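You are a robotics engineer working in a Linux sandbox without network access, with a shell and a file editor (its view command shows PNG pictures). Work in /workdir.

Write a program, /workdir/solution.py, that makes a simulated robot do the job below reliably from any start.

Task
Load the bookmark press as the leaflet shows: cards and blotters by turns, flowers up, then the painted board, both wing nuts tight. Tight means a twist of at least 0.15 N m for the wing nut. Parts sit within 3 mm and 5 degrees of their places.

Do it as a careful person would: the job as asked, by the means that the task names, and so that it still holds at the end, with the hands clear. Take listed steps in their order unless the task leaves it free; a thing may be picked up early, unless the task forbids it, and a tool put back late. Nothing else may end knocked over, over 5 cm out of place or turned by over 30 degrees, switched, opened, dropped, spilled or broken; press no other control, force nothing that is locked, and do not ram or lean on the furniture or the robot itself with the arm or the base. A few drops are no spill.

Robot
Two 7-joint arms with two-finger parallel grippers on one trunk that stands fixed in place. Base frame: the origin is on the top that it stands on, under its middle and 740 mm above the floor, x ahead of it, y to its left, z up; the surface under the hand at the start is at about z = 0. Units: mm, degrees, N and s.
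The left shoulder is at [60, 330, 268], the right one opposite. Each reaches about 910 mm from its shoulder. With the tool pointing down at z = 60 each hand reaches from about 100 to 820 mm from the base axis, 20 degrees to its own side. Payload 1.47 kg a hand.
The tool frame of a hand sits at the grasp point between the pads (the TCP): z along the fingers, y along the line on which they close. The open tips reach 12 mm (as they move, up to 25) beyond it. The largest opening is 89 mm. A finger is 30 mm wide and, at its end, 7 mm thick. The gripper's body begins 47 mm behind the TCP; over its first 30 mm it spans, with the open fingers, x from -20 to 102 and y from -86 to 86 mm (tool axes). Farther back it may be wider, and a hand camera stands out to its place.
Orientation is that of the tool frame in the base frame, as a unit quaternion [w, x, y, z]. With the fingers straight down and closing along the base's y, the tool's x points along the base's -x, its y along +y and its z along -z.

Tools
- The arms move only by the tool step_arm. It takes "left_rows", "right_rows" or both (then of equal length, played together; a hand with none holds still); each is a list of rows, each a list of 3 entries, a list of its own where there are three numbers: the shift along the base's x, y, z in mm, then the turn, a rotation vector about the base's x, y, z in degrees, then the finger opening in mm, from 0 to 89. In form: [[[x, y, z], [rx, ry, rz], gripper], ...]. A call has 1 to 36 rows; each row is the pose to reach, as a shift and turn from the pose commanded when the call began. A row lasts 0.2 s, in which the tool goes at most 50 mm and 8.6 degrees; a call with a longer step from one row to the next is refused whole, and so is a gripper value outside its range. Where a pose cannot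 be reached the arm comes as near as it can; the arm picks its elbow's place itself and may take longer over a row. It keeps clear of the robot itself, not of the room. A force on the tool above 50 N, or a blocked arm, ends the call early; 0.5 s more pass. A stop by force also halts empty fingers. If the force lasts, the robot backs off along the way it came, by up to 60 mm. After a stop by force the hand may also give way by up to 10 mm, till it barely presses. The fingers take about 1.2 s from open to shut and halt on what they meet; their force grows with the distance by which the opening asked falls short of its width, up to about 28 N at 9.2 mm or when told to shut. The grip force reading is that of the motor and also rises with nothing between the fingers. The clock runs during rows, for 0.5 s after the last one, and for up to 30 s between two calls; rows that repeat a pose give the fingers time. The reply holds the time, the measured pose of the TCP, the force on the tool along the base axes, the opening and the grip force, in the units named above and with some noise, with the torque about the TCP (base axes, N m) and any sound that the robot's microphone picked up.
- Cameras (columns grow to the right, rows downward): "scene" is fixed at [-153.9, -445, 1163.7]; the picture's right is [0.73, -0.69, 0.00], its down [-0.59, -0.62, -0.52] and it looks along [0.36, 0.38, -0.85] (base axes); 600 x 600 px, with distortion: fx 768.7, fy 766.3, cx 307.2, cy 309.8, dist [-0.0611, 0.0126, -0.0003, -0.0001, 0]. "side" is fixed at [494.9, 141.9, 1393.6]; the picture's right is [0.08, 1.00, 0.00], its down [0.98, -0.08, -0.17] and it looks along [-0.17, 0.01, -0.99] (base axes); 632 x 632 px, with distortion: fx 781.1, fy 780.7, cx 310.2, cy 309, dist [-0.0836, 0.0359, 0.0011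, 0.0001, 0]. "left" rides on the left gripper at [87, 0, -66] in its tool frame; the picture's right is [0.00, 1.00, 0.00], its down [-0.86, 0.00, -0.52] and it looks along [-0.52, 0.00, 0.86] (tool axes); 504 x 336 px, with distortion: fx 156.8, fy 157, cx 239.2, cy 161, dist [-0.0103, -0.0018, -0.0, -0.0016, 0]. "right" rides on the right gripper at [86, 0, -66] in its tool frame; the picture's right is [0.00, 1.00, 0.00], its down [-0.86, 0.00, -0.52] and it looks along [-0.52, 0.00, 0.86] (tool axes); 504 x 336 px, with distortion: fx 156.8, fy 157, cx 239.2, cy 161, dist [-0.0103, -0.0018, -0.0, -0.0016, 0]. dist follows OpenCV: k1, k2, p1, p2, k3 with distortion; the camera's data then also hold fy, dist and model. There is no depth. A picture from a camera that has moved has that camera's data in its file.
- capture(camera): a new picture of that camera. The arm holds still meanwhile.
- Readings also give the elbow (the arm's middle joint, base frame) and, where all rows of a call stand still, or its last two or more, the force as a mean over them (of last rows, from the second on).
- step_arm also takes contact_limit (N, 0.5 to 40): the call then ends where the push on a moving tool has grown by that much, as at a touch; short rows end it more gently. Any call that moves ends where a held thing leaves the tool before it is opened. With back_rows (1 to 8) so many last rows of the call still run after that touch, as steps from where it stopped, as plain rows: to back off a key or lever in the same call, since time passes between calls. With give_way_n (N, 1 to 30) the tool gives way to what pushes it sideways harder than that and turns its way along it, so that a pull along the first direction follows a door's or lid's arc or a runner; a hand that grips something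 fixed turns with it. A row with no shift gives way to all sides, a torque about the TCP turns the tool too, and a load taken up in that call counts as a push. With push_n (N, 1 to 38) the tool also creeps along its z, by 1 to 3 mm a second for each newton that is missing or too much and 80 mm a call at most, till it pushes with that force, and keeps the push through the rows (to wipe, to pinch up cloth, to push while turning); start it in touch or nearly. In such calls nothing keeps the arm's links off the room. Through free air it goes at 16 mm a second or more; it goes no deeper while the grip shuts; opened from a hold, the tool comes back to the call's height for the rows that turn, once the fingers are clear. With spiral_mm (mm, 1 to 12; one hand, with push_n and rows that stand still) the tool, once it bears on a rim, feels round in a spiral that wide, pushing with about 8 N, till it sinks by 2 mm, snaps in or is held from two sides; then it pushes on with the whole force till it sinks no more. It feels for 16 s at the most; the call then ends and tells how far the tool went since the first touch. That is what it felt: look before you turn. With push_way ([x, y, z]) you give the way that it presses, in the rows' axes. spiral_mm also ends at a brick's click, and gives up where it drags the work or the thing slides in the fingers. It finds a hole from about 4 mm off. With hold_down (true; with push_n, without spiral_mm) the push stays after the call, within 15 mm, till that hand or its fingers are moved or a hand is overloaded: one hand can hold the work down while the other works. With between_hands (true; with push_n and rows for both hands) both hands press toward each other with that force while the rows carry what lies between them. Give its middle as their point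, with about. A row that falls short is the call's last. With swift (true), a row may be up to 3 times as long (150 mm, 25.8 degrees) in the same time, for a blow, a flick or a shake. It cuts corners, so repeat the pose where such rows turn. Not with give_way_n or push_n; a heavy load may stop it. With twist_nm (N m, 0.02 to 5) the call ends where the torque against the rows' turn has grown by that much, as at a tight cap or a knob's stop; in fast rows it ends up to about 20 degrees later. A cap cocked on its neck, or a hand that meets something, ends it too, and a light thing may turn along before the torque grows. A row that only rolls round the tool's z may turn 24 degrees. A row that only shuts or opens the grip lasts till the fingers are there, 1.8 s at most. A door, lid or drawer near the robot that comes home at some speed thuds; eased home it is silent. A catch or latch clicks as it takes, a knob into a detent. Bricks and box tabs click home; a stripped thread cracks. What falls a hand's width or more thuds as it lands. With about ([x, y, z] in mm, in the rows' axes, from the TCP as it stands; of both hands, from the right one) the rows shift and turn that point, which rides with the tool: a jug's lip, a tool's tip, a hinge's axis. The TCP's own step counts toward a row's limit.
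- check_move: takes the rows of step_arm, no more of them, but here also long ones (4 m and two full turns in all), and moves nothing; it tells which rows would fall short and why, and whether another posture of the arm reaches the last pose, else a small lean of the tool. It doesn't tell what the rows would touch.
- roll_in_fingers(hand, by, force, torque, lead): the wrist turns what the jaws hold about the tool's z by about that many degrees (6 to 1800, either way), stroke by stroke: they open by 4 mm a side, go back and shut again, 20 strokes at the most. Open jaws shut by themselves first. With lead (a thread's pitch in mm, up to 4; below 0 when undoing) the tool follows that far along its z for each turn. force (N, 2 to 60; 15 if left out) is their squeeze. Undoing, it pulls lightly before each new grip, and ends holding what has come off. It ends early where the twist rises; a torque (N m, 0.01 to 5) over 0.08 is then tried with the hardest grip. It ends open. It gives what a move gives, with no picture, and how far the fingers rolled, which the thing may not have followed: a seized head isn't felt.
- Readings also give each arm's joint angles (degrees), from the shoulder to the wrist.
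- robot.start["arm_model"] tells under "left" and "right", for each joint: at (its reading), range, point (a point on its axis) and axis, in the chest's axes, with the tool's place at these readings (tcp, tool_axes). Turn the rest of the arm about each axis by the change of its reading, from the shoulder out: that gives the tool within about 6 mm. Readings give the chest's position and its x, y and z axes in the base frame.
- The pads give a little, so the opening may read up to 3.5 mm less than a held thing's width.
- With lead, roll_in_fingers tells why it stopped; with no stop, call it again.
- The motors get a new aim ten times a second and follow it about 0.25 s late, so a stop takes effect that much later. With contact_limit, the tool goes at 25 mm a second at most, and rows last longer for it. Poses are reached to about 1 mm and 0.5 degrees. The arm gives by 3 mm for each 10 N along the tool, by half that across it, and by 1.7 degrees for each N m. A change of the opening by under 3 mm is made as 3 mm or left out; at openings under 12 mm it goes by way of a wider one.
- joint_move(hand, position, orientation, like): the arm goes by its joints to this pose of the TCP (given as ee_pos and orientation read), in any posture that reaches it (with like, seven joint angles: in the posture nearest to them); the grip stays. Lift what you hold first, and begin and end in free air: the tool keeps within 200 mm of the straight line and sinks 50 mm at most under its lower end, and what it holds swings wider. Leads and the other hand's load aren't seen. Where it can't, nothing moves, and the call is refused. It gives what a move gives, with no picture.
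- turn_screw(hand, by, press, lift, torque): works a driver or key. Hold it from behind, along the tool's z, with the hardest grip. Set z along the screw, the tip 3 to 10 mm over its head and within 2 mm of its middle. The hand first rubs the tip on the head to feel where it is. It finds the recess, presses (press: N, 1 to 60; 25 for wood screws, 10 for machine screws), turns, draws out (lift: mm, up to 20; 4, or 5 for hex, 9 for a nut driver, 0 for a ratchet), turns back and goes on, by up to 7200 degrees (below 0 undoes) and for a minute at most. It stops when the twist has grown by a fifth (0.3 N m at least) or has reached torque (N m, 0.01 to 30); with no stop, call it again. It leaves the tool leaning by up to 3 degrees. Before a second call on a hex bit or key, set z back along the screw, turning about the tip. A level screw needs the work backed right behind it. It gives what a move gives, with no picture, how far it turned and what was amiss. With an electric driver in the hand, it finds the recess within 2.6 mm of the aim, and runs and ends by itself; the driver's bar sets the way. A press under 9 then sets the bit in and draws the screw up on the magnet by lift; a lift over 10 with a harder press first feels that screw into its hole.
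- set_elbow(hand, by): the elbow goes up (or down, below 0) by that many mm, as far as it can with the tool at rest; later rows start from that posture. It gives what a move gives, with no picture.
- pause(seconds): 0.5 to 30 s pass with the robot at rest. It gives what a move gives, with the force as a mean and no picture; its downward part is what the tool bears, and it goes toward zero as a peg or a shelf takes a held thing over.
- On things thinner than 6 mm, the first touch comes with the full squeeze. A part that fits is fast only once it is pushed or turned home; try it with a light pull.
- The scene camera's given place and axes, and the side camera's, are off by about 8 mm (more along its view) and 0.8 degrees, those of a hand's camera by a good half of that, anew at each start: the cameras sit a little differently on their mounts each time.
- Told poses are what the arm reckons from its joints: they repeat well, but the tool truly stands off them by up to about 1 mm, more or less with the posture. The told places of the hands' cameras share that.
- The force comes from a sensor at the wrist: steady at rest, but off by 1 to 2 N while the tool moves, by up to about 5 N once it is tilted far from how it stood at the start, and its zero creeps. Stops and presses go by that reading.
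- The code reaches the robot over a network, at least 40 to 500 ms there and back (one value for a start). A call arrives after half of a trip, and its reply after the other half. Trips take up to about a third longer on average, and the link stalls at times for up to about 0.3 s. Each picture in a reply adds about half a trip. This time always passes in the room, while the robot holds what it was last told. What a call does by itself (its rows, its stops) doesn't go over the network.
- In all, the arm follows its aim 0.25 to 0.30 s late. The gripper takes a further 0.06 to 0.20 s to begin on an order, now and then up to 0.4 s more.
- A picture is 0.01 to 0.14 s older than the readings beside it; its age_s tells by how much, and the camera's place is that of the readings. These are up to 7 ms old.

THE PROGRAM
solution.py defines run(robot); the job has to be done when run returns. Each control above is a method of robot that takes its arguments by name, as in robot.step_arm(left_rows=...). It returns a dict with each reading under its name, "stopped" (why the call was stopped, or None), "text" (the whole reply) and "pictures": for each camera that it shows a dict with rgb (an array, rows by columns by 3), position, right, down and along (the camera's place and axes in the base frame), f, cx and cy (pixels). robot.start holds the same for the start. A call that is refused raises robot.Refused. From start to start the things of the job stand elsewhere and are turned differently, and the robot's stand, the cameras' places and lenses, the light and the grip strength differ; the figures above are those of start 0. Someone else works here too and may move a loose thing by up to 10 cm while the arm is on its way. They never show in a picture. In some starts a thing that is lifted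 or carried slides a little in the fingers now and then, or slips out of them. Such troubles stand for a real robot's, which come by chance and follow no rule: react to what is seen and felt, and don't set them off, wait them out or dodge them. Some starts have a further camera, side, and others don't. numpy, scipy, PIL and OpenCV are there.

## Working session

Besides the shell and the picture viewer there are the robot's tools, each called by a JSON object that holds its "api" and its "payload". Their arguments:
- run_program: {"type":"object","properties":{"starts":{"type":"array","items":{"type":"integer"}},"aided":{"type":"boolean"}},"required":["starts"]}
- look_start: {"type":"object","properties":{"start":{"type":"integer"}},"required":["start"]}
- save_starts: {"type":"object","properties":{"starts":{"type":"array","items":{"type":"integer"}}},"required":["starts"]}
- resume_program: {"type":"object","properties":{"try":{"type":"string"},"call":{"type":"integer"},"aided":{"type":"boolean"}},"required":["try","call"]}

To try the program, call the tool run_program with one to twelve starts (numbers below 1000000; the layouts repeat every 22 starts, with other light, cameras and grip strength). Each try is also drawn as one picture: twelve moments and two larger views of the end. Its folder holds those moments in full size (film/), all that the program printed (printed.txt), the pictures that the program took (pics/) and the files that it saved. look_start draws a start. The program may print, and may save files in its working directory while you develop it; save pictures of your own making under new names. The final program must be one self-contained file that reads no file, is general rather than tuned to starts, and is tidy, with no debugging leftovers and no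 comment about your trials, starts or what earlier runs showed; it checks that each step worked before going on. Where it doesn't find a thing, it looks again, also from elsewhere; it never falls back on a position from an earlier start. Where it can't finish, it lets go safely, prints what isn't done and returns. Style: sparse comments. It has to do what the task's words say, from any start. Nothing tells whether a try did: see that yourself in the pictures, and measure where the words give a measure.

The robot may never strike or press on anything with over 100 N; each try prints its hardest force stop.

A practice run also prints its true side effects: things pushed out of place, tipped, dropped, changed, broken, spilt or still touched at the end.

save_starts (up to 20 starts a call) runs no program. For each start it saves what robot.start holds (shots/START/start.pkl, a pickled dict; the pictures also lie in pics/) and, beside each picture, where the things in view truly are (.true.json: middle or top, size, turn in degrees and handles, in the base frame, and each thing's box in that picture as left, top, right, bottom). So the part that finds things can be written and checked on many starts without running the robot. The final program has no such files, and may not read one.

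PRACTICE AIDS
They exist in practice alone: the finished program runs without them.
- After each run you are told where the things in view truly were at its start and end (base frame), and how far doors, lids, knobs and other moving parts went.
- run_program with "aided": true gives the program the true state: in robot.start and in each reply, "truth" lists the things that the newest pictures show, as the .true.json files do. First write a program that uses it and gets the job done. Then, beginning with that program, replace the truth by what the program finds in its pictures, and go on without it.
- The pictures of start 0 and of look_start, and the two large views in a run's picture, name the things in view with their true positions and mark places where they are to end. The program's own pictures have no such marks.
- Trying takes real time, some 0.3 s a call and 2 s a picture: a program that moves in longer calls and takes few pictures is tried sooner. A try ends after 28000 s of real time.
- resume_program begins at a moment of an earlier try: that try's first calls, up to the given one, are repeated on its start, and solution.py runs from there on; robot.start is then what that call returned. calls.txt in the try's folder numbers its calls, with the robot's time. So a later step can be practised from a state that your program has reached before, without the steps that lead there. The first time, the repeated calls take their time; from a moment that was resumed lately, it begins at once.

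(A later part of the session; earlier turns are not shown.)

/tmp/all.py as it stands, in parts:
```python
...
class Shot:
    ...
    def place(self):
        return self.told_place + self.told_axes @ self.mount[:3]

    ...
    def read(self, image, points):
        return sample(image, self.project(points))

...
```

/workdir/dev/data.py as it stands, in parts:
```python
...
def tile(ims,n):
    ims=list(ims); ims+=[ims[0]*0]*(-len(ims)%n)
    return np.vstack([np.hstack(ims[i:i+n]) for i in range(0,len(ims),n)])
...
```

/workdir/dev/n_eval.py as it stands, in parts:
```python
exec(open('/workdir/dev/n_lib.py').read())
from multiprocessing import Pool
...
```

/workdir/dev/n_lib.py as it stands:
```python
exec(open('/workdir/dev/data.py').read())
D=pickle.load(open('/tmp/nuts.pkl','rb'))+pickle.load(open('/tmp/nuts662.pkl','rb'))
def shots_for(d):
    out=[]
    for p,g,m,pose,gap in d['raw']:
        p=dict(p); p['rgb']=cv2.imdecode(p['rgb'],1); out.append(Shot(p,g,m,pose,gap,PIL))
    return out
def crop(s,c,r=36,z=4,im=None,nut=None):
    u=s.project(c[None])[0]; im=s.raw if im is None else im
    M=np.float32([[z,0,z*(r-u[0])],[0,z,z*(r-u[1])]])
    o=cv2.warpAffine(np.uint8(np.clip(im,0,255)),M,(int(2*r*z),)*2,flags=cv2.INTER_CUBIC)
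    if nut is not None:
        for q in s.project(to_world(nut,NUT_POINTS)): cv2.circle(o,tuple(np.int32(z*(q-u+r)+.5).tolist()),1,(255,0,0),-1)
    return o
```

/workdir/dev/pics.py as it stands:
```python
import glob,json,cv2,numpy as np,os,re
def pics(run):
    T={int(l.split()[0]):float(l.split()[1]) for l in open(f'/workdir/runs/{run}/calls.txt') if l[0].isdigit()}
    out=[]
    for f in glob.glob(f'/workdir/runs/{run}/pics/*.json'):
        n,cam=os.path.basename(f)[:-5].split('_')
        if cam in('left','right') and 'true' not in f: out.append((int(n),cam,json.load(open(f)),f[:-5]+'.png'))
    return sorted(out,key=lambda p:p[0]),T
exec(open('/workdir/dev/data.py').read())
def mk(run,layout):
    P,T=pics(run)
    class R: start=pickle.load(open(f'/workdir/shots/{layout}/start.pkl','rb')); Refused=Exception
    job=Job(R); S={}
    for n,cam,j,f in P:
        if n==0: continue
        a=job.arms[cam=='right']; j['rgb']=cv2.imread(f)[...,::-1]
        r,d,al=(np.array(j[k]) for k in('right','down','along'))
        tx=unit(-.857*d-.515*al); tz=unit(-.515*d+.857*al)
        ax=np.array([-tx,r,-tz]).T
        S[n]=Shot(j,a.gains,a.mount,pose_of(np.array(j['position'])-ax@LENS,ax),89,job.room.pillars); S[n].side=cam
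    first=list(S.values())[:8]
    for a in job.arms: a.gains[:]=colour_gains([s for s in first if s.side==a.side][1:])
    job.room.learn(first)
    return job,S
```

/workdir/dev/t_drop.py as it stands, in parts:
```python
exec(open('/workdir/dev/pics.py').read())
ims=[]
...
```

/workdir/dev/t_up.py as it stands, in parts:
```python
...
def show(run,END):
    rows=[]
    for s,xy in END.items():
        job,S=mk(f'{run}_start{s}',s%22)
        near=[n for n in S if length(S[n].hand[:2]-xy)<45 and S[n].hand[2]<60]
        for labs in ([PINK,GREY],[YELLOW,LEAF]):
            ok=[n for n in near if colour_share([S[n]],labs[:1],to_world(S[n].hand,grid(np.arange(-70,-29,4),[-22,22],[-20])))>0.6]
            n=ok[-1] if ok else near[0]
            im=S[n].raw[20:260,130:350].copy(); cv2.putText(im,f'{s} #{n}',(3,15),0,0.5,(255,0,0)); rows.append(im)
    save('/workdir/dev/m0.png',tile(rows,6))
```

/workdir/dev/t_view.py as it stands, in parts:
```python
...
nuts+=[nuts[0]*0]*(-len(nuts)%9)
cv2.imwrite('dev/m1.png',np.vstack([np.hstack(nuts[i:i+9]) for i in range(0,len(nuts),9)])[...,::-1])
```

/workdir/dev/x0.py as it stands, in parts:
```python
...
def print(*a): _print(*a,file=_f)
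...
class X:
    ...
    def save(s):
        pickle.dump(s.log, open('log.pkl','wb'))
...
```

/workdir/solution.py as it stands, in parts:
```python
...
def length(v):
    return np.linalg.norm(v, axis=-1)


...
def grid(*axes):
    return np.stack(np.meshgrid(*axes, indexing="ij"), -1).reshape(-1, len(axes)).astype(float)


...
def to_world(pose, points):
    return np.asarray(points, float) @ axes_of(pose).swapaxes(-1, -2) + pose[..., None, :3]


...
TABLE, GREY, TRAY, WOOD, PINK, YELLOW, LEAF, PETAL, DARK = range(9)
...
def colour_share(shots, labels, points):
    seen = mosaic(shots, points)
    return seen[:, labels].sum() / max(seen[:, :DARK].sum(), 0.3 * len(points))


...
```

View /workdir/dev/m0.png

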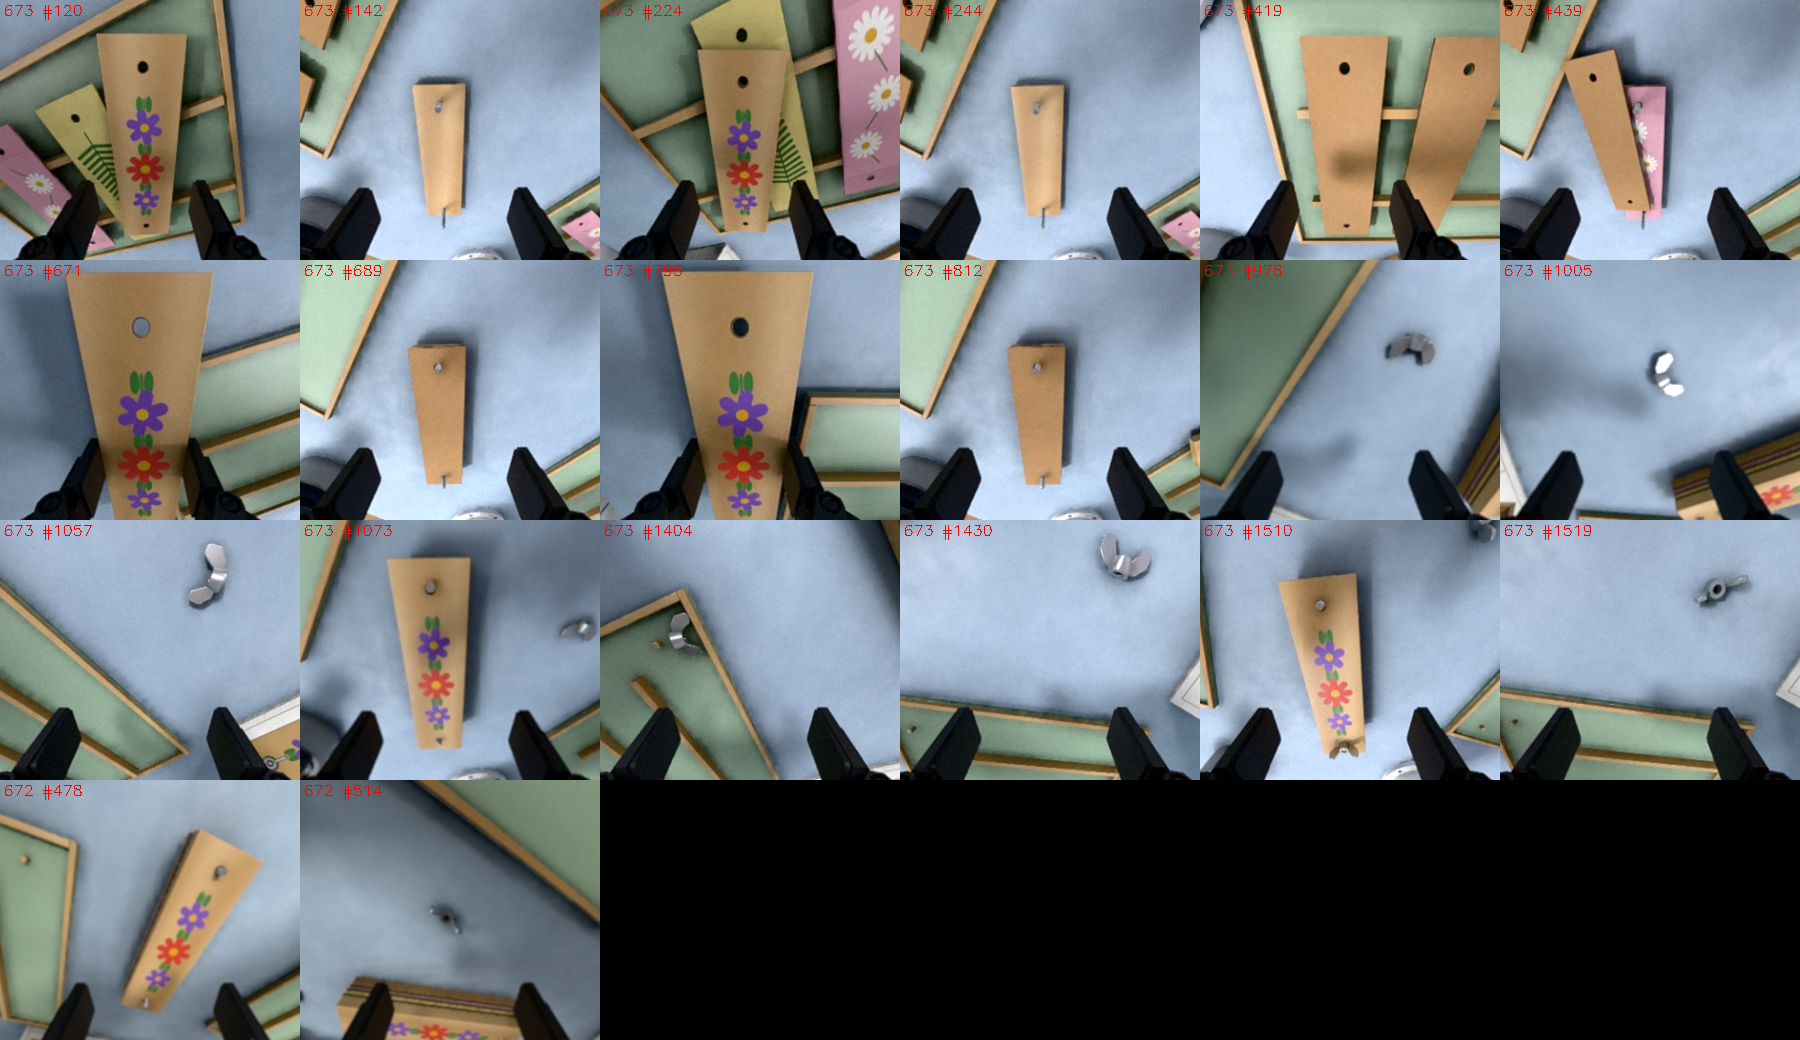

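```bash
cd /workdir && python - <<'E'
exec(open('/workdir/dev/pics.py').read())
src=open('/workdir/dev/n_lib.py').read(); exec(src[src.index('def crop'):])
job,S=mk('063_start672',672%22); P,T=pics('063_start672')
for n in S:
    if 470<n<640: print(n,S[n].side,S[n].hand.round(),S[n].place.round())
ims=[]
for n in [n for n in S if 500<n<520 or 560<n<640][:15]:
    im=S[n].raw[:230,70:410].copy(); cv2.putText(im,f'#{n}',(3,15),0,0.5,(255,0,0)); ims.append(im)
save('/workdir/dev/m0.png',tile(ims,5))
E
```

```text
473 right [252. 101. 111. 160.  -0.   0.] [334.  71. 176.]
478 right [268.  99. 110.  20.  -0.   0.] [186.  70. 176.]
507 right [ 242.  145.   76. -120.   -0.    0.] [285. 220. 142.]
511 right [240. 144.  76. -60.  -0.   0.] [197. 220. 141.]
514 right [264. 207.  75. -80.   0.   0.] [248. 292. 141.]
529 right [ 333. -481.  229.   98.   22.   -0.] [ 341. -536.  324.]
533 right [ 359. -266.  248.   97.   19.   -0.] [ 366. -326.  339.]
536 right [321. -40. 230.  87.  17.  -0.] [ 318. -103.  319.]
539 right [192. -12. 164. 101.  18.  -0.] [203. -73. 254.]
548 left [342. 483. 231. -83.  18.   0.] [334. 545. 321.]
552 left [320. 252. 236. -97.  17.   0.] [328. 316. 324.]
555 left [324.  15. 231. -97.  20.   0.] [331.  73. 323.]
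558 left [ 202.   45.  166. -102.   20.    0.] [213. 103. 258.]
561 left [ 246.   59.  109. -100.   -0.   -0.] [261. 145. 175.]
564 left [243. 156. 109. 100.   0.  -0.] [257.  70. 175.]
568 left [221. 334.  74.  60.  20.  -0.] [191. 283. 166.]
571 left [274. 259.  74.  20.  -0.  -0.] [192. 229. 140.]
577 left [272. 243.  74. -60.  -0.   0.] [229. 318. 140.]
580 left [ 247.   59.  109. -100.   -0.    0.] [262. 145. 174.]
583 left [243. 156. 109. 100.  -0.   0.] [258.  70. 175.]
586 left [248. 121. 110.   0.  -0.   0.] [160. 121. 175.]
614 left [ 274.  146.   74. -120.   -1.    0.] [318. 222. 140.]
617 left [279. 208.  74. -80.  -0.   0.] [263. 294. 140.]
623 left [310. 262.  74.  40.  -0.  -0.] [244. 206. 140.]
```

View /workdir/dev/m0.png

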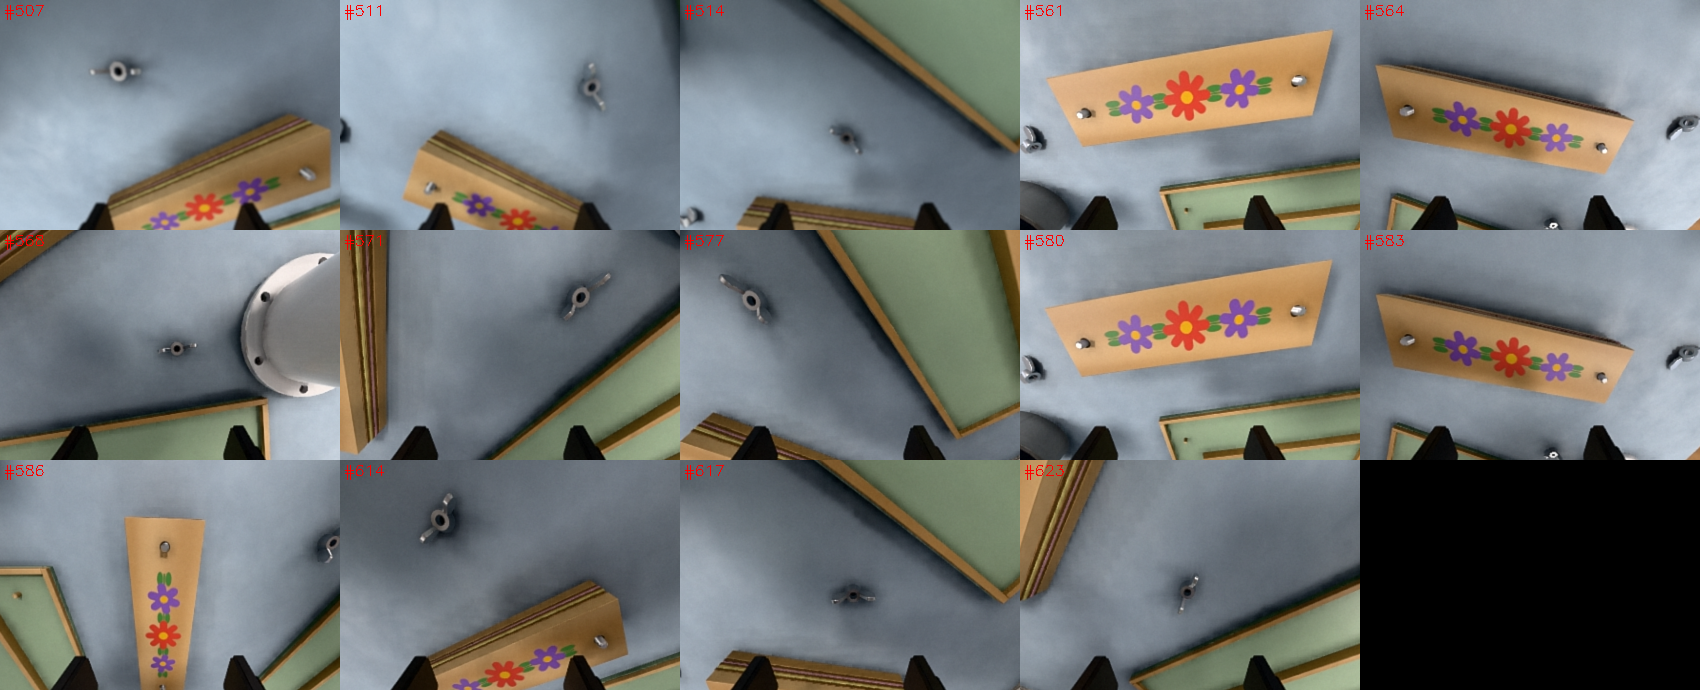

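{"api": "run_program", "payload": {"starts": [682,683,684,685,686,687,688,689,690,691,692]}}

```text
start 682: the program ran to its end; ended at 1401 s after 796 calls; force stops 0; side effects: none; picture: runs/064_start682/film.png
truly, at the start (base frame, mm): press base middle [313.0, 151.0, 25.0], turned -97.0 degrees; corrugated card middle [217.0, 442.0, 20.0], turned -90.0 degrees; daisy blotter middle [294.0, -108.0, 19.0], turned -90.0 degrees; corrugated card middle [303.0, 442.0, 20.0], turned -90.0 degrees; fern blotter middle [380.0, -108.0, 20.0], turned -90.0 degrees; corrugated card middle [389.0, 442.0, 20.0], turned -90.0 degrees; painted board middle [440.0, -132.0, 25.0], turned 71.0 degrees; wing nut middle [147.0, 35.0, 5.0], turned 45.0 degrees; wing nut middle [217.0, -220.0, 12.0], turned -166.0 degrees; bookmark press leaflet middle [624.0, 150.0, 133.0], turned -90.0 degrees; blotter tray middle [356.0, -108.0, 9.0], turned -90.0 degrees; card tray middle [303.0, 442.0, 9.0], turned -90.0 degrees
truly, at the end (base frame, mm): press base middle [311.0, 153.0, 25.0], turned -98.0 degrees; corrugated card middle [310.0, 154.0, 29.0], turned 82.0 degrees; daisy blotter middle [311.0, 154.0, 19.0], turned -98.0 degrees; corrugated card middle [311.0, 153.0, 22.0], turned -98.0 degrees; fern blotter middle [310.0, 153.0, 26.0], turned -98.0 degrees; corrugated card middle [311.0, 153.0, 16.0], turned -98.0 degrees; painted board middle [311.0, 154.0, 37.0], turned -98.0 degrees; wing nut middle [322.0, 234.0, 52.0], turned -163.0 degrees; wing nut middle [300.0, 72.0, 52.0], turned 103.0 degrees; card tray middle [303.0, 442.0, 9.0], turned -90.0 degrees
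Looking again: the nut is not where it should be.
The press is loaded and both wing nuts are tight.

start 683: the program ran to its end; ended at 1154 s after 688 calls; force stops 0; side effects: none; picture: runs/064_start683/film.png
truly, at the start (base frame, mm): press base middle [350.0, 131.0, 25.0], turned -116.0 degrees; corrugated card middle [222.0, 461.0, 20.0], turned -102.0 degrees; daisy blotter middle [293.0, -130.0, 19.0], turned -90.0 degrees; corrugated card middle [306.0, 442.0, 20.0], turned -102.0 degrees; fern blotter middle [379.0, -130.0, 19.0], turned -90.0 degrees; corrugated card middle [390.0, 423.0, 20.0], turned -102.0 degrees; painted board middle [481.0, -165.0, 25.0], turned -34.0 degrees; wing nut middle [196.0, 147.0, 5.0], turned -19.0 degrees; wing nut middle [145.0, -154.0, 5.0], turned 147.0 degrees; blotter tray middle [355.0, -130.0, 9.0], turned -90.0 degrees; bookmark press leaflet middle [624.0, 148.0, 133.0], turned -90.0 degrees
truly, at the end (base frame, mm): press base middle [353.0, 128.0, 25.0], turned -121.0 degrees; corrugated card middle [352.0, 127.0, 29.0], turned 59.0 degrees; daisy blotter middle [353.0, 128.0, 19.0], turned -120.0 degrees; corrugated card middle [353.0, 128.0, 22.0], turned -120.0 degrees; fern blotter middle [353.0, 128.0, 26.0], turned -121.0 degrees; corrugated card middle [353.0, 128.0, 16.0], turned -120.0 degrees; painted board middle [352.0, 128.0, 37.0], turned 59.0 degrees; wing nut middle [311.0, 57.0, 52.0], turned -22.0 degrees; wing nut middle [395.0, 198.0, 52.0], turned -78.0 degrees; card tray middle [306.0, 442.0, 9.0], turned -102.0 degrees
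The press is loaded and both wing nuts are tight.

start 684: the program ran to its end; ended at 1186 s after 705 calls; force stops 0; side effects: none; picture: runs/064_start684/film.png
truly, at the start (base frame, mm): press base middle [324.0, 97.0, 25.0], turned 17.0 degrees; corrugated card middle [243.0, 450.0, 20.0], turned -100.0 degrees; daisy blotter middle [259.0, -184.0, 19.0], turned -77.0 degrees; corrugated card middle [327.0, 436.0, 20.0], turned -100.0 degrees; fern blotter middle [343.0, -167.0, 19.0], turned -77.0 degrees; corrugated card middle [412.0, 422.0, 20.0], turned -100.0 degrees; painted board middle [348.0, -111.0, 26.0], turned -165.0 degrees; wing nut middle [199.0, -84.0, 11.0], turned -169.0 degrees; wing nut middle [170.0, -273.0, 9.0], turned -15.0 degrees; blotter tray middle [319.0, -172.0, 9.0], turned -77.0 degrees; bookmark press leaflet middle [623.0, 36.0, 133.0], turned -87.0 degrees
truly, at the end (base frame, mm): press base middle [313.0, 123.0, 25.0], turned 34.0 degrees; corrugated card middle [314.0, 123.0, 29.0], turned -146.0 degrees; daisy blotter middle [313.0, 123.0, 19.0], turned 34.0 degrees; corrugated card middle [314.0, 123.0, 22.0], turned -146.0 degrees; fern blotter middle [313.0, 123.0, 26.0], turned 34.0 degrees; corrugated card middle [313.0, 123.0, 16.0], turned -147.0 degrees; painted board middle [314.0, 123.0, 37.0], turned -146.0 degrees; wing nut middle [245.0, 78.0, 52.0], turned -54.0 degrees; wing nut middle [381.0, 168.0, 52.0], turned 108.0 degrees; card tray middle [327.0, 436.0, 9.0], turned -100.0 degrees
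The press is loaded and both wing nuts are tight.

start 685: the program ran to its end; ended at 1522 s after 897 calls; force stops 0; side effects: none; picture: runs/064_start685/film.png
truly, at the start (base frame, mm): press base middle [305.0, 145.0, 25.0], turned -171.0 degrees; corrugated card middle [242.0, 462.0, 20.0], turned -78.0 degrees; daisy blotter middle [211.0, -82.0, 19.0], turned -104.0 degrees; corrugated card middle [326.0, 479.0, 20.0], turned -78.0 degrees; fern blotter middle [295.0, -102.0, 19.0], turned -104.0 degrees; corrugated card middle [410.0, 497.0, 20.0], turned -78.0 degrees; painted board middle [442.0, -166.0, 19.0], turned -15.0 degrees; wing nut middle [145.0, -27.0, 12.0], turned -121.0 degrees; wing nut middle [140.0, -133.0, 11.0], turned 90.0 degrees; bookmark press leaflet middle [631.0, 132.0, 133.0], turned -90.0 degrees; blotter tray middle [272.0, -96.0, 9.0], turned -104.0 degrees; card tray middle [326.0, 479.0, 9.0], turned -78.0 degrees
truly, at the end (base frame, mm): press base middle [305.0, 149.0, 25.0], turned -172.0 degrees; corrugated card middle [306.0, 149.0, 29.0], turned -173.0 degrees; daisy blotter middle [306.0, 150.0, 19.0], turned -173.0 degrees; corrugated card middle [306.0, 149.0, 22.0], turned -173.0 degrees; fern blotter middle [306.0, 149.0, 26.0], turned 7.0 degrees; corrugated card middle [306.0, 149.0, 16.0], turned -173.0 degrees; painted board middle [306.0, 149.0, 37.0], turned 8.0 degrees; wing nut middle [386.0, 160.0, 52.0], turned 104.0 degrees; wing nut middle [224.0, 139.0, 52.0], turned 98.0 degrees; card tray middle [326.0, 479.0, 9.0], turned -78.0 degrees
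Looking again: the nut is not where it should be.
The press is loaded and both wing nuts are tight.

start 686: the program ran to its end; ended at 1810 s after 1036 calls; force stops 0; side effects: none; picture: runs/064_start686/film.png
truly, at the start (base frame, mm): press base middle [406.0, 124.0, 25.0], turned 168.0 degrees; corrugated card middle [241.0, 348.0, 20.0], turned -77.0 degrees; daisy blotter middle [293.0, -130.0, 19.0], turned -90.0 degrees; corrugated card middle [324.0, 367.0, 20.0], turned -77.0 degrees; fern blotter middle [379.0, -130.0, 19.0], turned -90.0 degrees; corrugated card middle [408.0, 386.0, 20.0], turned -77.0 degrees; painted board middle [434.0, -154.0, 26.0], turned 0.0 degrees; wing nut middle [141.0, -26.0, 5.0], turned -119.0 degrees; wing nut middle [114.0, -143.0, 5.0], turned -69.0 degrees; bookmark press leaflet middle [629.0, 131.0, 133.0], turned -89.0 degrees; blotter tray middle [355.0, -130.0, 9.0], turned -90.0 degrees; card tray middle [324.0, 367.0, 9.0], turned -77.0 degrees
truly, at the end (base frame, mm): press base middle [364.0, 140.0, 25.0], turned 179.0 degrees; corrugated card middle [364.0, 140.0, 22.0], turned -1.0 degrees; daisy blotter middle [364.0, 140.0, 19.0], turned -1.0 degrees; corrugated card middle [364.0, 140.0, 29.0], turned 179.0 degrees; fern blotter middle [364.0, 140.0, 26.0], turned -1.0 degrees; corrugated card middle [364.0, 140.0, 16.0], turned 179.0 degrees; painted board middle [363.0, 141.0, 37.0], turned -1.0 degrees; wing nut middle [446.0, 138.0, 52.0], turned 69.0 degrees; wing nut middle [282.0, 141.0, 52.0], turned 98.0 degrees; card tray middle [324.0, 367.0, 9.0], turned -77.0 degrees
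Looking again: the right hand did not arrive (out of reach).
Looking again: the right hand did not arrive (out of reach).
Looking again: the right hand did not arrive (stopped in row 6 (right hand): the held thing left the tool; the commanded pose is now the measured one).
The press is loaded and both wing nuts are tight.

start 687: the program ran to its end; ended at 1373 s after 779 calls; force stops 0; side effects: none; picture: runs/064_start687/film.png
truly, at the start (base frame, mm): press base middle [72.0, 130.0, 25.0], turned 1.0 degrees; corrugated card middle [210.0, 468.0, 20.0], turned -95.0 degrees; daisy blotter middle [243.0, -80.0, 19.0], turned -90.0 degrees; corrugated card middle [296.0, 461.0, 20.0], turned -95.0 degrees; fern blotter middle [329.0, -80.0, 19.0], turned -90.0 degrees; corrugated card middle [381.0, 454.0, 20.0], turned -95.0 degrees; painted board middle [416.0, -134.0, 25.0], turned 162.0 degrees; wing nut middle [200.0, 61.0, 9.0], turned -16.0 degrees; wing nut middle [37.0, -142.0, 5.0], turned -144.0 degrees; bookmark press leaflet middle [574.0, 200.0, 133.0], turned -90.0 degrees; blotter tray middle [305.0, -80.0, 9.0], turned -90.0 degrees
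truly, at the end (base frame, mm): press base middle [290.0, 194.0, 25.0], turned 19.0 degrees; corrugated card middle [289.0, 193.0, 22.0], turned -162.0 degrees; daisy blotter middle [289.0, 193.0, 19.0], turned -162.0 degrees; corrugated card middle [289.0, 193.0, 29.0], turned -162.0 degrees; fern blotter middle [289.0, 193.0, 26.0], turned -162.0 degrees; corrugated card middle [289.0, 194.0, 16.0], turned -162.0 degrees; painted board middle [289.0, 193.0, 37.0], turned -162.0 degrees; wing nut middle [367.0, 220.0, 52.0], turned -177.0 degrees; wing nut middle [212.0, 168.0, 52.0], turned 132.0 degrees; card tray middle [296.0, 461.0, 9.0], turned -95.0 degrees
The press is loaded and both wing nuts are tight.

start 688: the program ran to its end; ended at 1594 s after 1056 calls; force stops 0; side effects: none; picture: runs/064_start688/film.png
truly, at the start (base frame, mm): press base middle [121.0, 191.0, 25.0], turned 21.0 degrees; corrugated card middle [242.0, 451.0, 20.0], turned -87.0 degrees; daisy blotter middle [293.0, -130.0, 19.0], turned -90.0 degrees; corrugated card middle [327.0, 455.0, 20.0], turned -87.0 degrees; fern blotter middle [379.0, -131.0, 25.0], turned -90.0 degrees; corrugated card middle [413.0, 459.0, 20.0], turned -87.0 degrees; painted board middle [450.0, -189.0, 24.0], turned -122.0 degrees; wing nut middle [131.0, -95.0, 5.0], turned 78.0 degrees; wing nut middle [63.0, -100.0, 5.0], turned 176.0 degrees; blotter tray middle [355.0, -130.0, 9.0], turned -90.0 degrees; bookmark press leaflet middle [628.0, 168.0, 133.0], turned -91.0 degrees
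truly, at the end (base frame, mm): press base middle [243.0, 143.0, 25.0], turned 22.0 degrees; corrugated card middle [243.0, 142.0, 29.0], turned -157.0 degrees; daisy blotter middle [243.0, 143.0, 19.0], turned -158.0 degrees; corrugated card middle [243.0, 143.0, 22.0], turned -158.0 degrees; fern blotter middle [244.0, 142.0, 26.0], turned 22.0 degrees; corrugated card middle [243.0, 143.0, 16.0], turned -158.0 degrees; painted board middle [243.0, 143.0, 37.0], turned 22.0 degrees; wing nut middle [167.0, 112.0, 52.0], turned 136.0 degrees; wing nut middle [319.0, 174.0, 52.0], turned -84.0 degrees; card tray middle [327.0, 455.0, 9.0], turned -87.0 degrees
Looking again: the right hand did not arrive (stopped in row 5 (right hand): the held thing left the tool; the commanded pose is now the measured one).
Looking again: the right hand did not arrive (stopped in row 18 (right hand): the held thing left the tool; the commanded pose is now the measured one).
The press is loaded and both wing nuts are tight.

start 689: the program ran to its end; ended at 2177 s after 1381 calls; force stops 0; side effects: none; picture: runs/064_start689/film.png
truly, at the start (base frame, mm): press base middle [292.0, 150.0, 25.0], turned -17.0 degrees; corrugated card middle [130.0, 530.0, 20.0], turned -91.0 degrees; daisy blotter middle [219.0, -72.0, 19.0], turned -94.0 degrees; corrugated card middle [216.0, 529.0, 20.0], turned -91.0 degrees; fern blotter middle [305.0, -78.0, 19.0], turned -94.0 degrees; corrugated card middle [302.0, 528.0, 20.0], turned -91.0 degrees; painted board middle [337.0, -56.0, 26.0], turned 13.0 degrees; wing nut middle [137.0, 151.0, 5.0], turned -65.0 degrees; wing nut middle [152.0, -96.0, 11.0], turned -74.0 degrees; bookmark press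 leaflet middle [567.0, 166.0, 133.0], turned -88.0 degrees; blotter tray middle [281.0, -77.0, 9.0], turned -94.0 degrees
truly, at the end (base frame, mm): press base middle [304.0, 195.0, 25.0], turned -19.0 degrees; corrugated card middle [303.0, 196.0, 22.0], turned 161.0 degrees; daisy blotter middle [303.0, 196.0, 19.0], turned -19.0 degrees; corrugated card middle [303.0, 195.0, 29.0], turned -19.0 degrees; fern blotter middle [303.0, 195.0, 26.0], turned -19.0 degrees; corrugated card middle [303.0, 196.0, 16.0], turned 161.0 degrees; painted board middle [303.0, 195.0, 37.0], turned 161.0 degrees; wing nut middle [226.0, 221.0, 52.0], turned 78.0 degrees; wing nut middle [381.0, 168.0, 52.0], turned 97.0 degrees; card tray middle [216.0, 529.0, 9.0], turned -91.0 degrees
Looking again: the left hand did not arrive (stopped in row 9 (left hand): the held thing left the tool; the commanded pose is now the measured one).
Looking again: the right hand did not arrive (stopped in row 13 (right hand): the held thing left the tool; the commanded pose is now the measured one).
Looking again: the fern does not stay in the fingers.
Looking again: the left hand did not arrive (stopped in row 14 (left hand): the held thing left the tool; the commanded pose is now the measured one).
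The press is loaded and both wing nuts are tight.

start 690: the program ran to its end; ended at 1365 s after 757 calls; force stops 0; side effects: none; picture: runs/064_start690/film.png
truly, at the start (base frame, mm): press base middle [231.0, 222.0, 25.0], turned 94.0 degrees; corrugated card middle [231.0, 544.0, 20.0], turned -102.0 degrees; daisy blotter middle [293.0, -80.0, 19.0], turned -90.0 degrees; corrugated card middle [315.0, 526.0, 20.0], turned -102.0 degrees; fern blotter middle [379.0, -80.0, 19.0], turned -90.0 degrees; corrugated card middle [399.0, 508.0, 20.0], turned -102.0 degrees; painted board middle [467.0, -106.0, 24.0], turned 81.0 degrees; wing nut middle [186.0, 31.0, 8.0], turned 33.0 degrees; wing nut middle [169.0, -71.0, 5.0], turned 103.0 degrees; bookmark press leaflet middle [624.0, 200.0, 133.0], turned -90.0 degrees; blotter tray middle [355.0, -80.0, 9.0], turned -90.0 degrees
truly, at the end (base frame, mm): press base middle [257.0, 221.0, 25.0], turned 82.0 degrees; corrugated card middle [257.0, 220.0, 29.0], turned 82.0 degrees; daisy blotter middle [257.0, 220.0, 19.0], turned -98.0 degrees; corrugated card middle [257.0, 220.0, 22.0], turned -98.0 degrees; fern blotter middle [257.0, 220.0, 26.0], turned -98.0 degrees; corrugated card middle [257.0, 221.0, 16.0], turned -98.0 degrees; painted board middle [258.0, 221.0, 37.0], turned -98.0 degrees; wing nut middle [269.0, 302.0, 52.0], turned 105.0 degrees; wing nut middle [245.0, 140.0, 52.0], turned 105.0 degrees; card tray middle [315.0, 526.0, 9.0], turned -102.0 degrees
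The press is loaded and both wing nuts are tight.

start 691: the program ran to its end; ended at 1453 s after 929 calls; force stops 0; side effects: none; picture: runs/064_start691/film.png
truly, at the start (base frame, mm): press base middle [175.0, -132.0, 25.0], turned 6.0 degrees; corrugated card middle [201.0, 100.0, 20.0], turned -77.0 degrees; daisy blotter middle [293.0, -330.0, 19.0], turned -90.0 degrees; corrugated card middle [285.0, 119.0, 20.0], turned -77.0 degrees; fern blotter middle [379.0, -330.0, 19.0], turned -90.0 degrees; corrugated card middle [369.0, 138.0, 20.0], turned -77.0 degrees; painted board middle [435.0, -441.0, 20.0], turned -104.0 degrees; wing nut middle [153.0, -267.0, 5.0], turned 110.0 degrees; wing nut middle [178.0, -521.0, 5.0], turned 131.0 degrees; blotter tray middle [355.0, -330.0, 9.0], turned -90.0 degrees; bookmark press leaflet middle [624.0, -50.0, 133.0], turned -90.0 degrees; card tray middle [285.0, 119.0, 9.0], turned -77.0 degrees
truly, at the end (base frame, mm): press base middle [217.0, -105.0, 25.0], turned 5.0 degrees; corrugated card middle [218.0, -105.0, 22.0], turned 5.0 degrees; daisy blotter middle [218.0, -104.0, 19.0], turned 5.0 degrees; corrugated card middle [217.0, -104.0, 29.0], turned 5.0 degrees; fern blotter middle [217.0, -105.0, 26.0], turned 4.0 degrees; corrugated card middle [217.0, -104.0, 16.0], turned -175.0 degrees; painted board middle [217.0, -104.0, 37.0], turned 5.0 degrees; wing nut middle [135.0, -111.0, 52.0], turned 130.0 degrees; wing nut middle [299.0, -98.0, 52.0], turned 71.0 degrees; blotter tray middle [355.0, -330.0, 9.0], turned -90.0 degrees
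Looking again: the right hand did not arrive (stopped in row 3 (right hand): the held thing left the tool; the commanded pose is now the measured one).
The press is loaded and both wing nuts are tight.

start 692: the program ran to its end; ended at 2011 s after 1136 calls; force stops 0; side effects: none; picture: runs/064_start692/film.png
truly, at the start (base frame, mm): press base middle [209.0, 113.0, 25.0], turned 24.0 degrees; corrugated card middle [217.0, 453.0, 20.0], turned -87.0 degrees; daisy blotter middle [293.0, -130.0, 19.0], turned -90.0 degrees; corrugated card middle [303.0, 457.0, 20.0], turned -87.0 degrees; fern blotter middle [379.0, -131.0, 25.0], turned -90.0 degrees; corrugated card middle [389.0, 461.0, 20.0], turned -87.0 degrees; painted board middle [425.0, -216.0, 22.0], turned 22.0 degrees; wing nut middle [216.0, -93.0, 12.0], turned -92.0 degrees; wing nut middle [83.0, -182.0, 5.0], turned -124.0 degrees; bookmark press leaflet middle [624.0, 150.0, 133.0], turned -90.0 degrees; blotter tray middle [355.0, -130.0, 9.0], turned -90.0 degrees
truly, at the end (base frame, mm): press base middle [209.0, 113.0, 25.0], turned 20.0 degrees; corrugated card middle [210.0, 113.0, 29.0], turned -160.0 degrees; daisy blotter middle [209.0, 112.0, 19.0], turned -159.0 degrees; corrugated card middle [210.0, 113.0, 22.0], turned -159.0 degrees; fern blotter middle [210.0, 113.0, 26.0], turned 21.0 degrees; corrugated card middle [210.0, 112.0, 16.0], turned -160.0 degrees; painted board middle [210.0, 113.0, 37.0], turned 20.0 degrees; wing nut middle [132.0, 84.0, 52.0], turned -71.0 degrees; wing nut middle [286.0, 142.0, 52.0], turned 100.0 degrees; card tray middle [303.0, 457.0, 9.0], turned -87.0 degrees
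Looking again: the left hand did not arrive (stopped in row 9 (left hand): the held thing left the tool; the commanded pose is now the measured one).
Looking again: the left hand did not arrive (stopped in row 4 (left hand): the held thing left the tool; the commanded pose is now the measured one).
Looking again: the right hand did not arrive (stopped in row 7 (right hand): the held thing left the tool; the commanded pose is now the measured one).
Looking again: the right hand did not arrive (stopped in row 3 (right hand): the held thing left the tool; the commanded pose is now the measured one).
The press is loaded and both wing nuts are tight.
```

```bash
cd /workdir && python - <<'E'
exec(open('/workdir/dev/pics.py').read())
def show(run,END,out):
    rows=[]
    for s,xy in END.items():
        job,S=mk(f'{run}_start{s}',s%22)
        near=[n for n in S if length(S[n].hand[:2]-xy)<60 and S[n].hand[2]<60]
        picks=[]
        for lab in (PINK,YELLOW):
            ok=[n for n in near if colour_share([S[n]],[lab],to_world(S[n].hand,grid(np.arange(-70,-29,4),[-22,22],[-20])))>0.6]
            picks.append(ok[-1] if ok else near[0])
        picks.append([n for n in S if length(S[n].hand[:2]-xy)<45 and 100<S[n].hand[2]<155][-1])
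        for n in picks:
            im=S[n].raw[20:250,140:340].copy(); cv2.putText(im,f'{s} #{n}',(3,15),0,0.5,(255,0,0)); rows.append(im)
    save(out,tile(rows,9))
show('063',{671:(238,175),672:(259,123),673:(243,-107),674:(245,162),675:(388,-115),676:(383,107),677:(297,166),678:(345,-151),679:(342,120),680:(290,62),681:(374,241)},'dev/m0.png')
show('064',{682:(311,153),683:(353,128),684:(318,110),685:(305,149),686:(364,140),687:(290,194),688:(243,143),689:(300,175),690:(257,221),691:(217,-105),692:(209,113)},'dev/m1.png')
E
cmp solution.py dev/solution_063.py && python dev/lint.py; grep -n "#" solution.py | grep -v "# -----"; grep -nE "open\(|pickle|dbg|truth" solution.py
```

```text
119:# log(red / green) and log(blue / green), once the picture is balanced on the table's colour
244:# only the corners of the camera's end, since the press may show behind its middle
246:# how far a fitted pose may stray from its guess
308:        # leave out the outer colour's own direction, so that shadows beside the edge don't count
518:# pitches, roll, how far both may give, and a handicap for the rarer postures
520:# what comes near the table when the hand is tilted far: the fingers' sides and the gripper's body
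772:# x, y, z and radius in the hand's frame
939:        # the arm picks its own posture, so the wrist of a tilted hand may hang below it
1086:# grasps in a sheet's frame: both ways round, from its middle toward the camera's end, the last one leaning
1089:# the outer sides of the fingers on their way to a sheet's edges
1093:# a sunflower spiral round the measured place of the bolts
```

View /workdir/dev/m0.png

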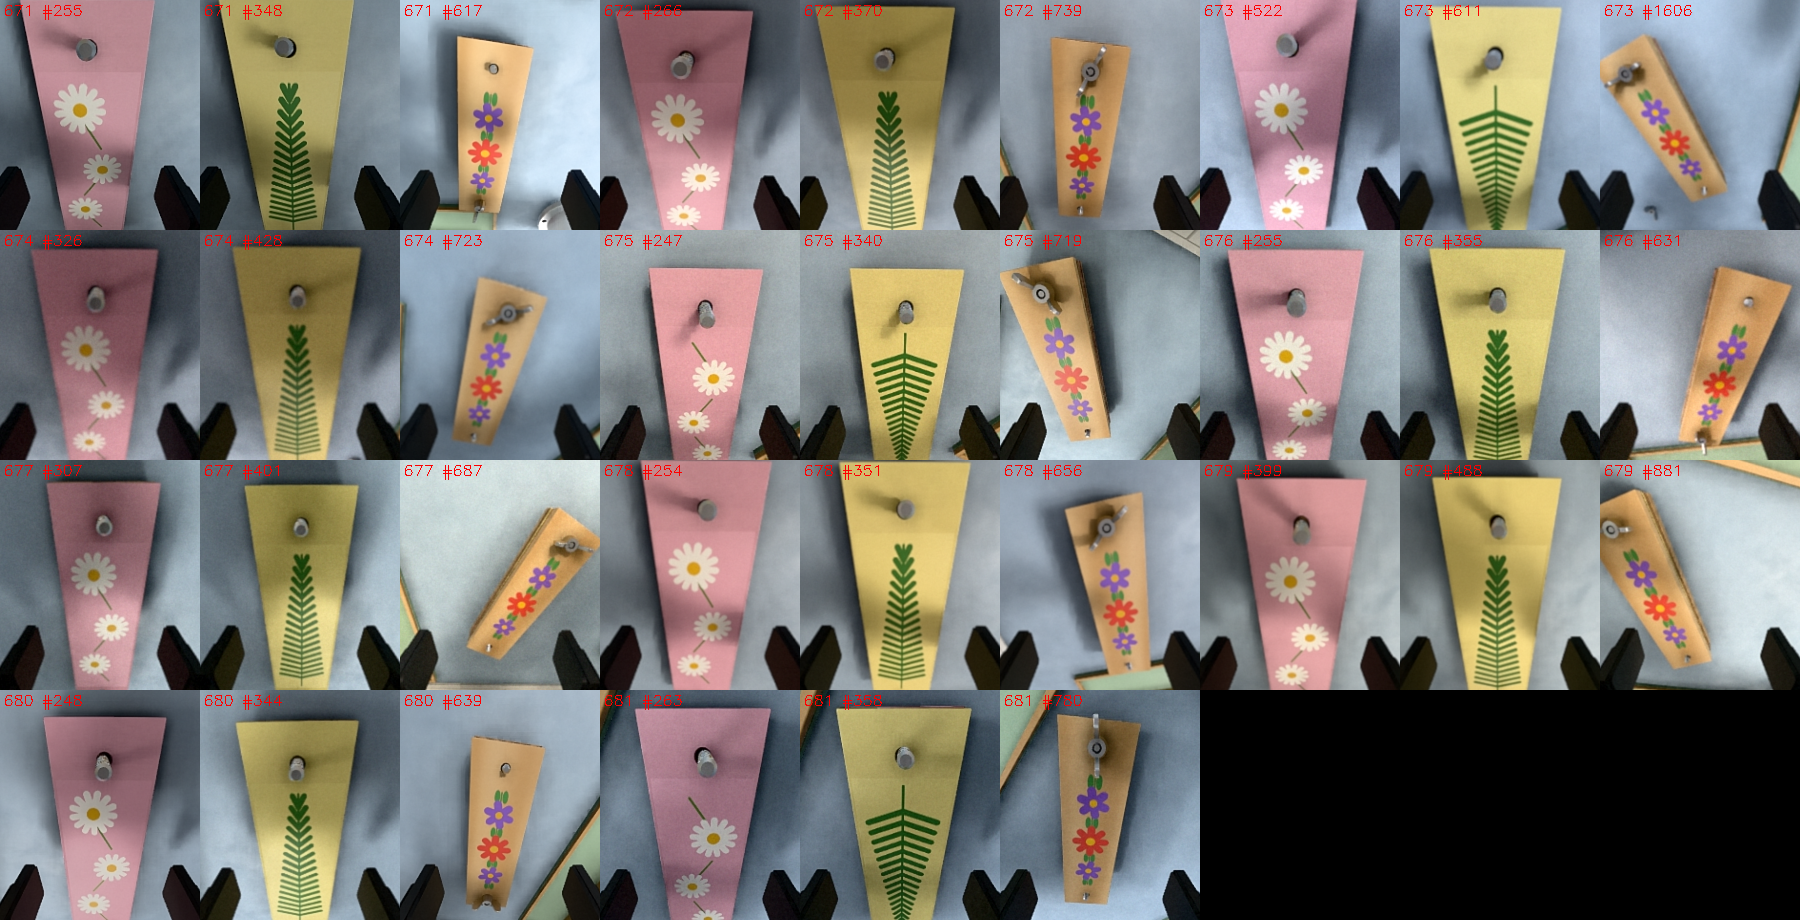

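View /workdir/dev/m1.png

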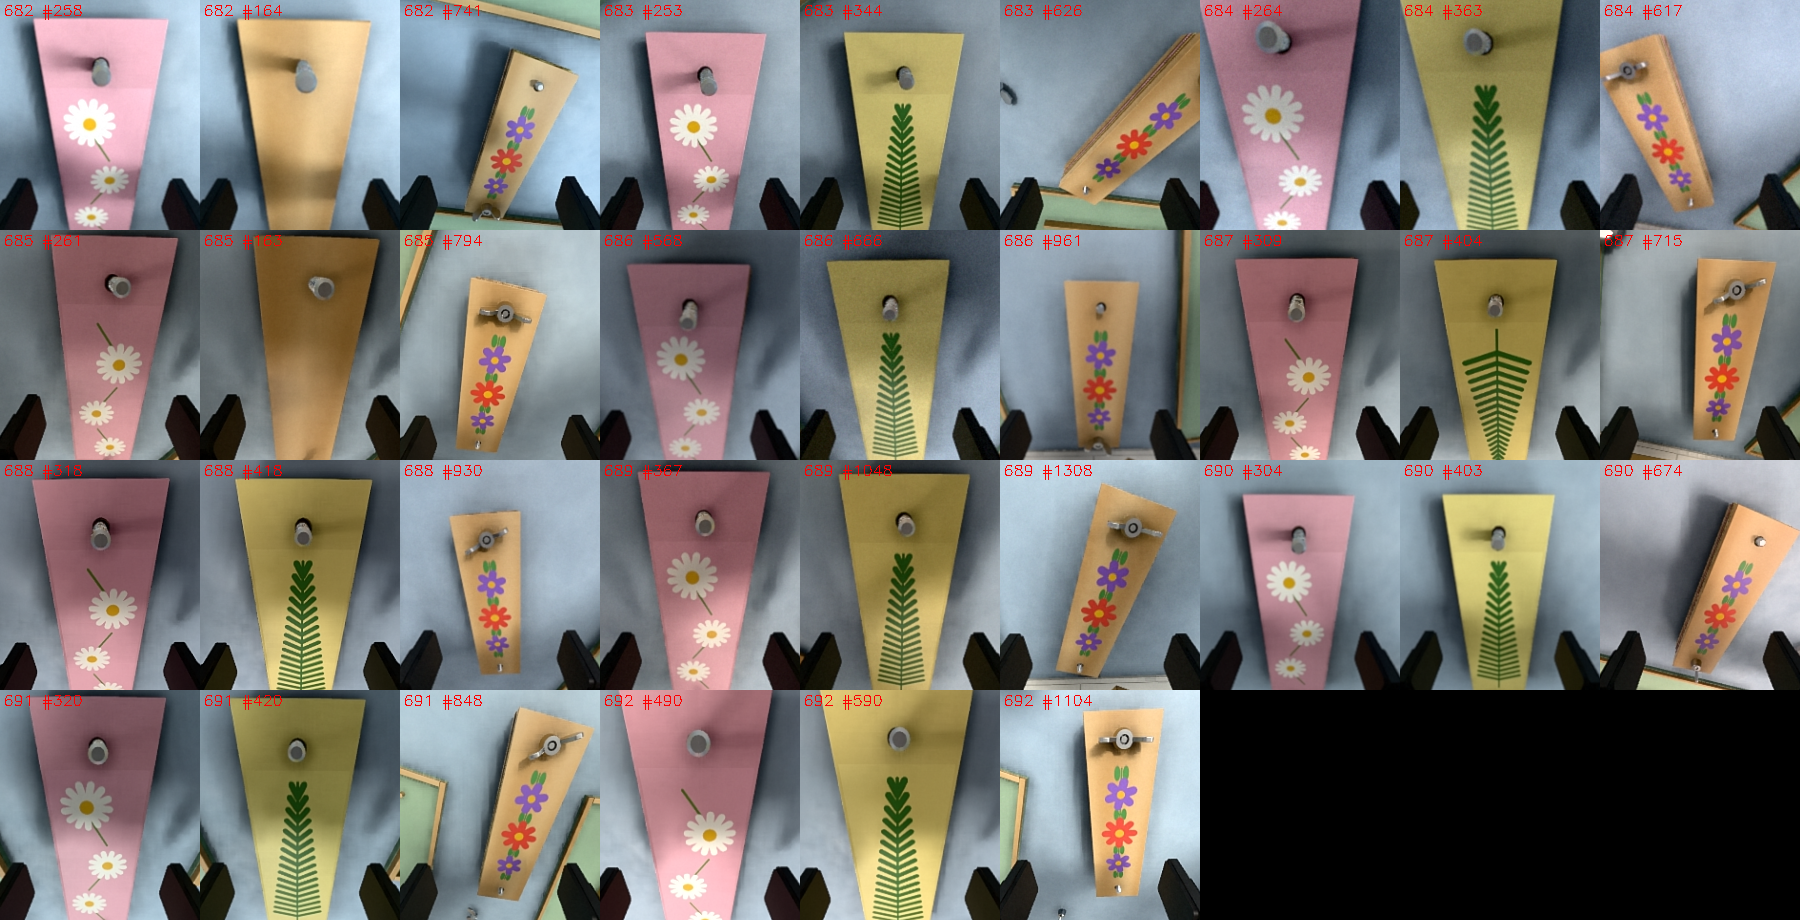

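```bash
cd /workdir && python - <<'E'
exec(open('/workdir/dev/pics.py').read())
rows=[]
for s,xy in {682:(311,153),685:(305,149)}.items():
    job,S=mk(f'064_start{s}',s%22)
    for n in [n for n in S if 335<n<385 and length(S[n].hand[:2]-xy)<60][:5]:
        im=S[n].raw[20:250,140:340].copy(); cv2.putText(im,f'{s} #{n}',(3,15),0,0.5,(255,0,0)); rows.append(im)
save('dev/m0.png',tile(rows,5))
E
```

```text
(no output)
```

View /workdir/dev/m0.png

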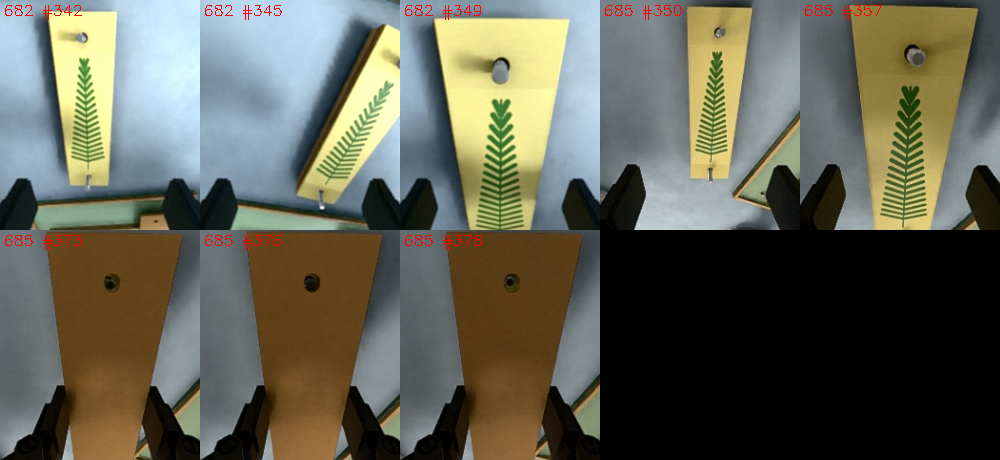

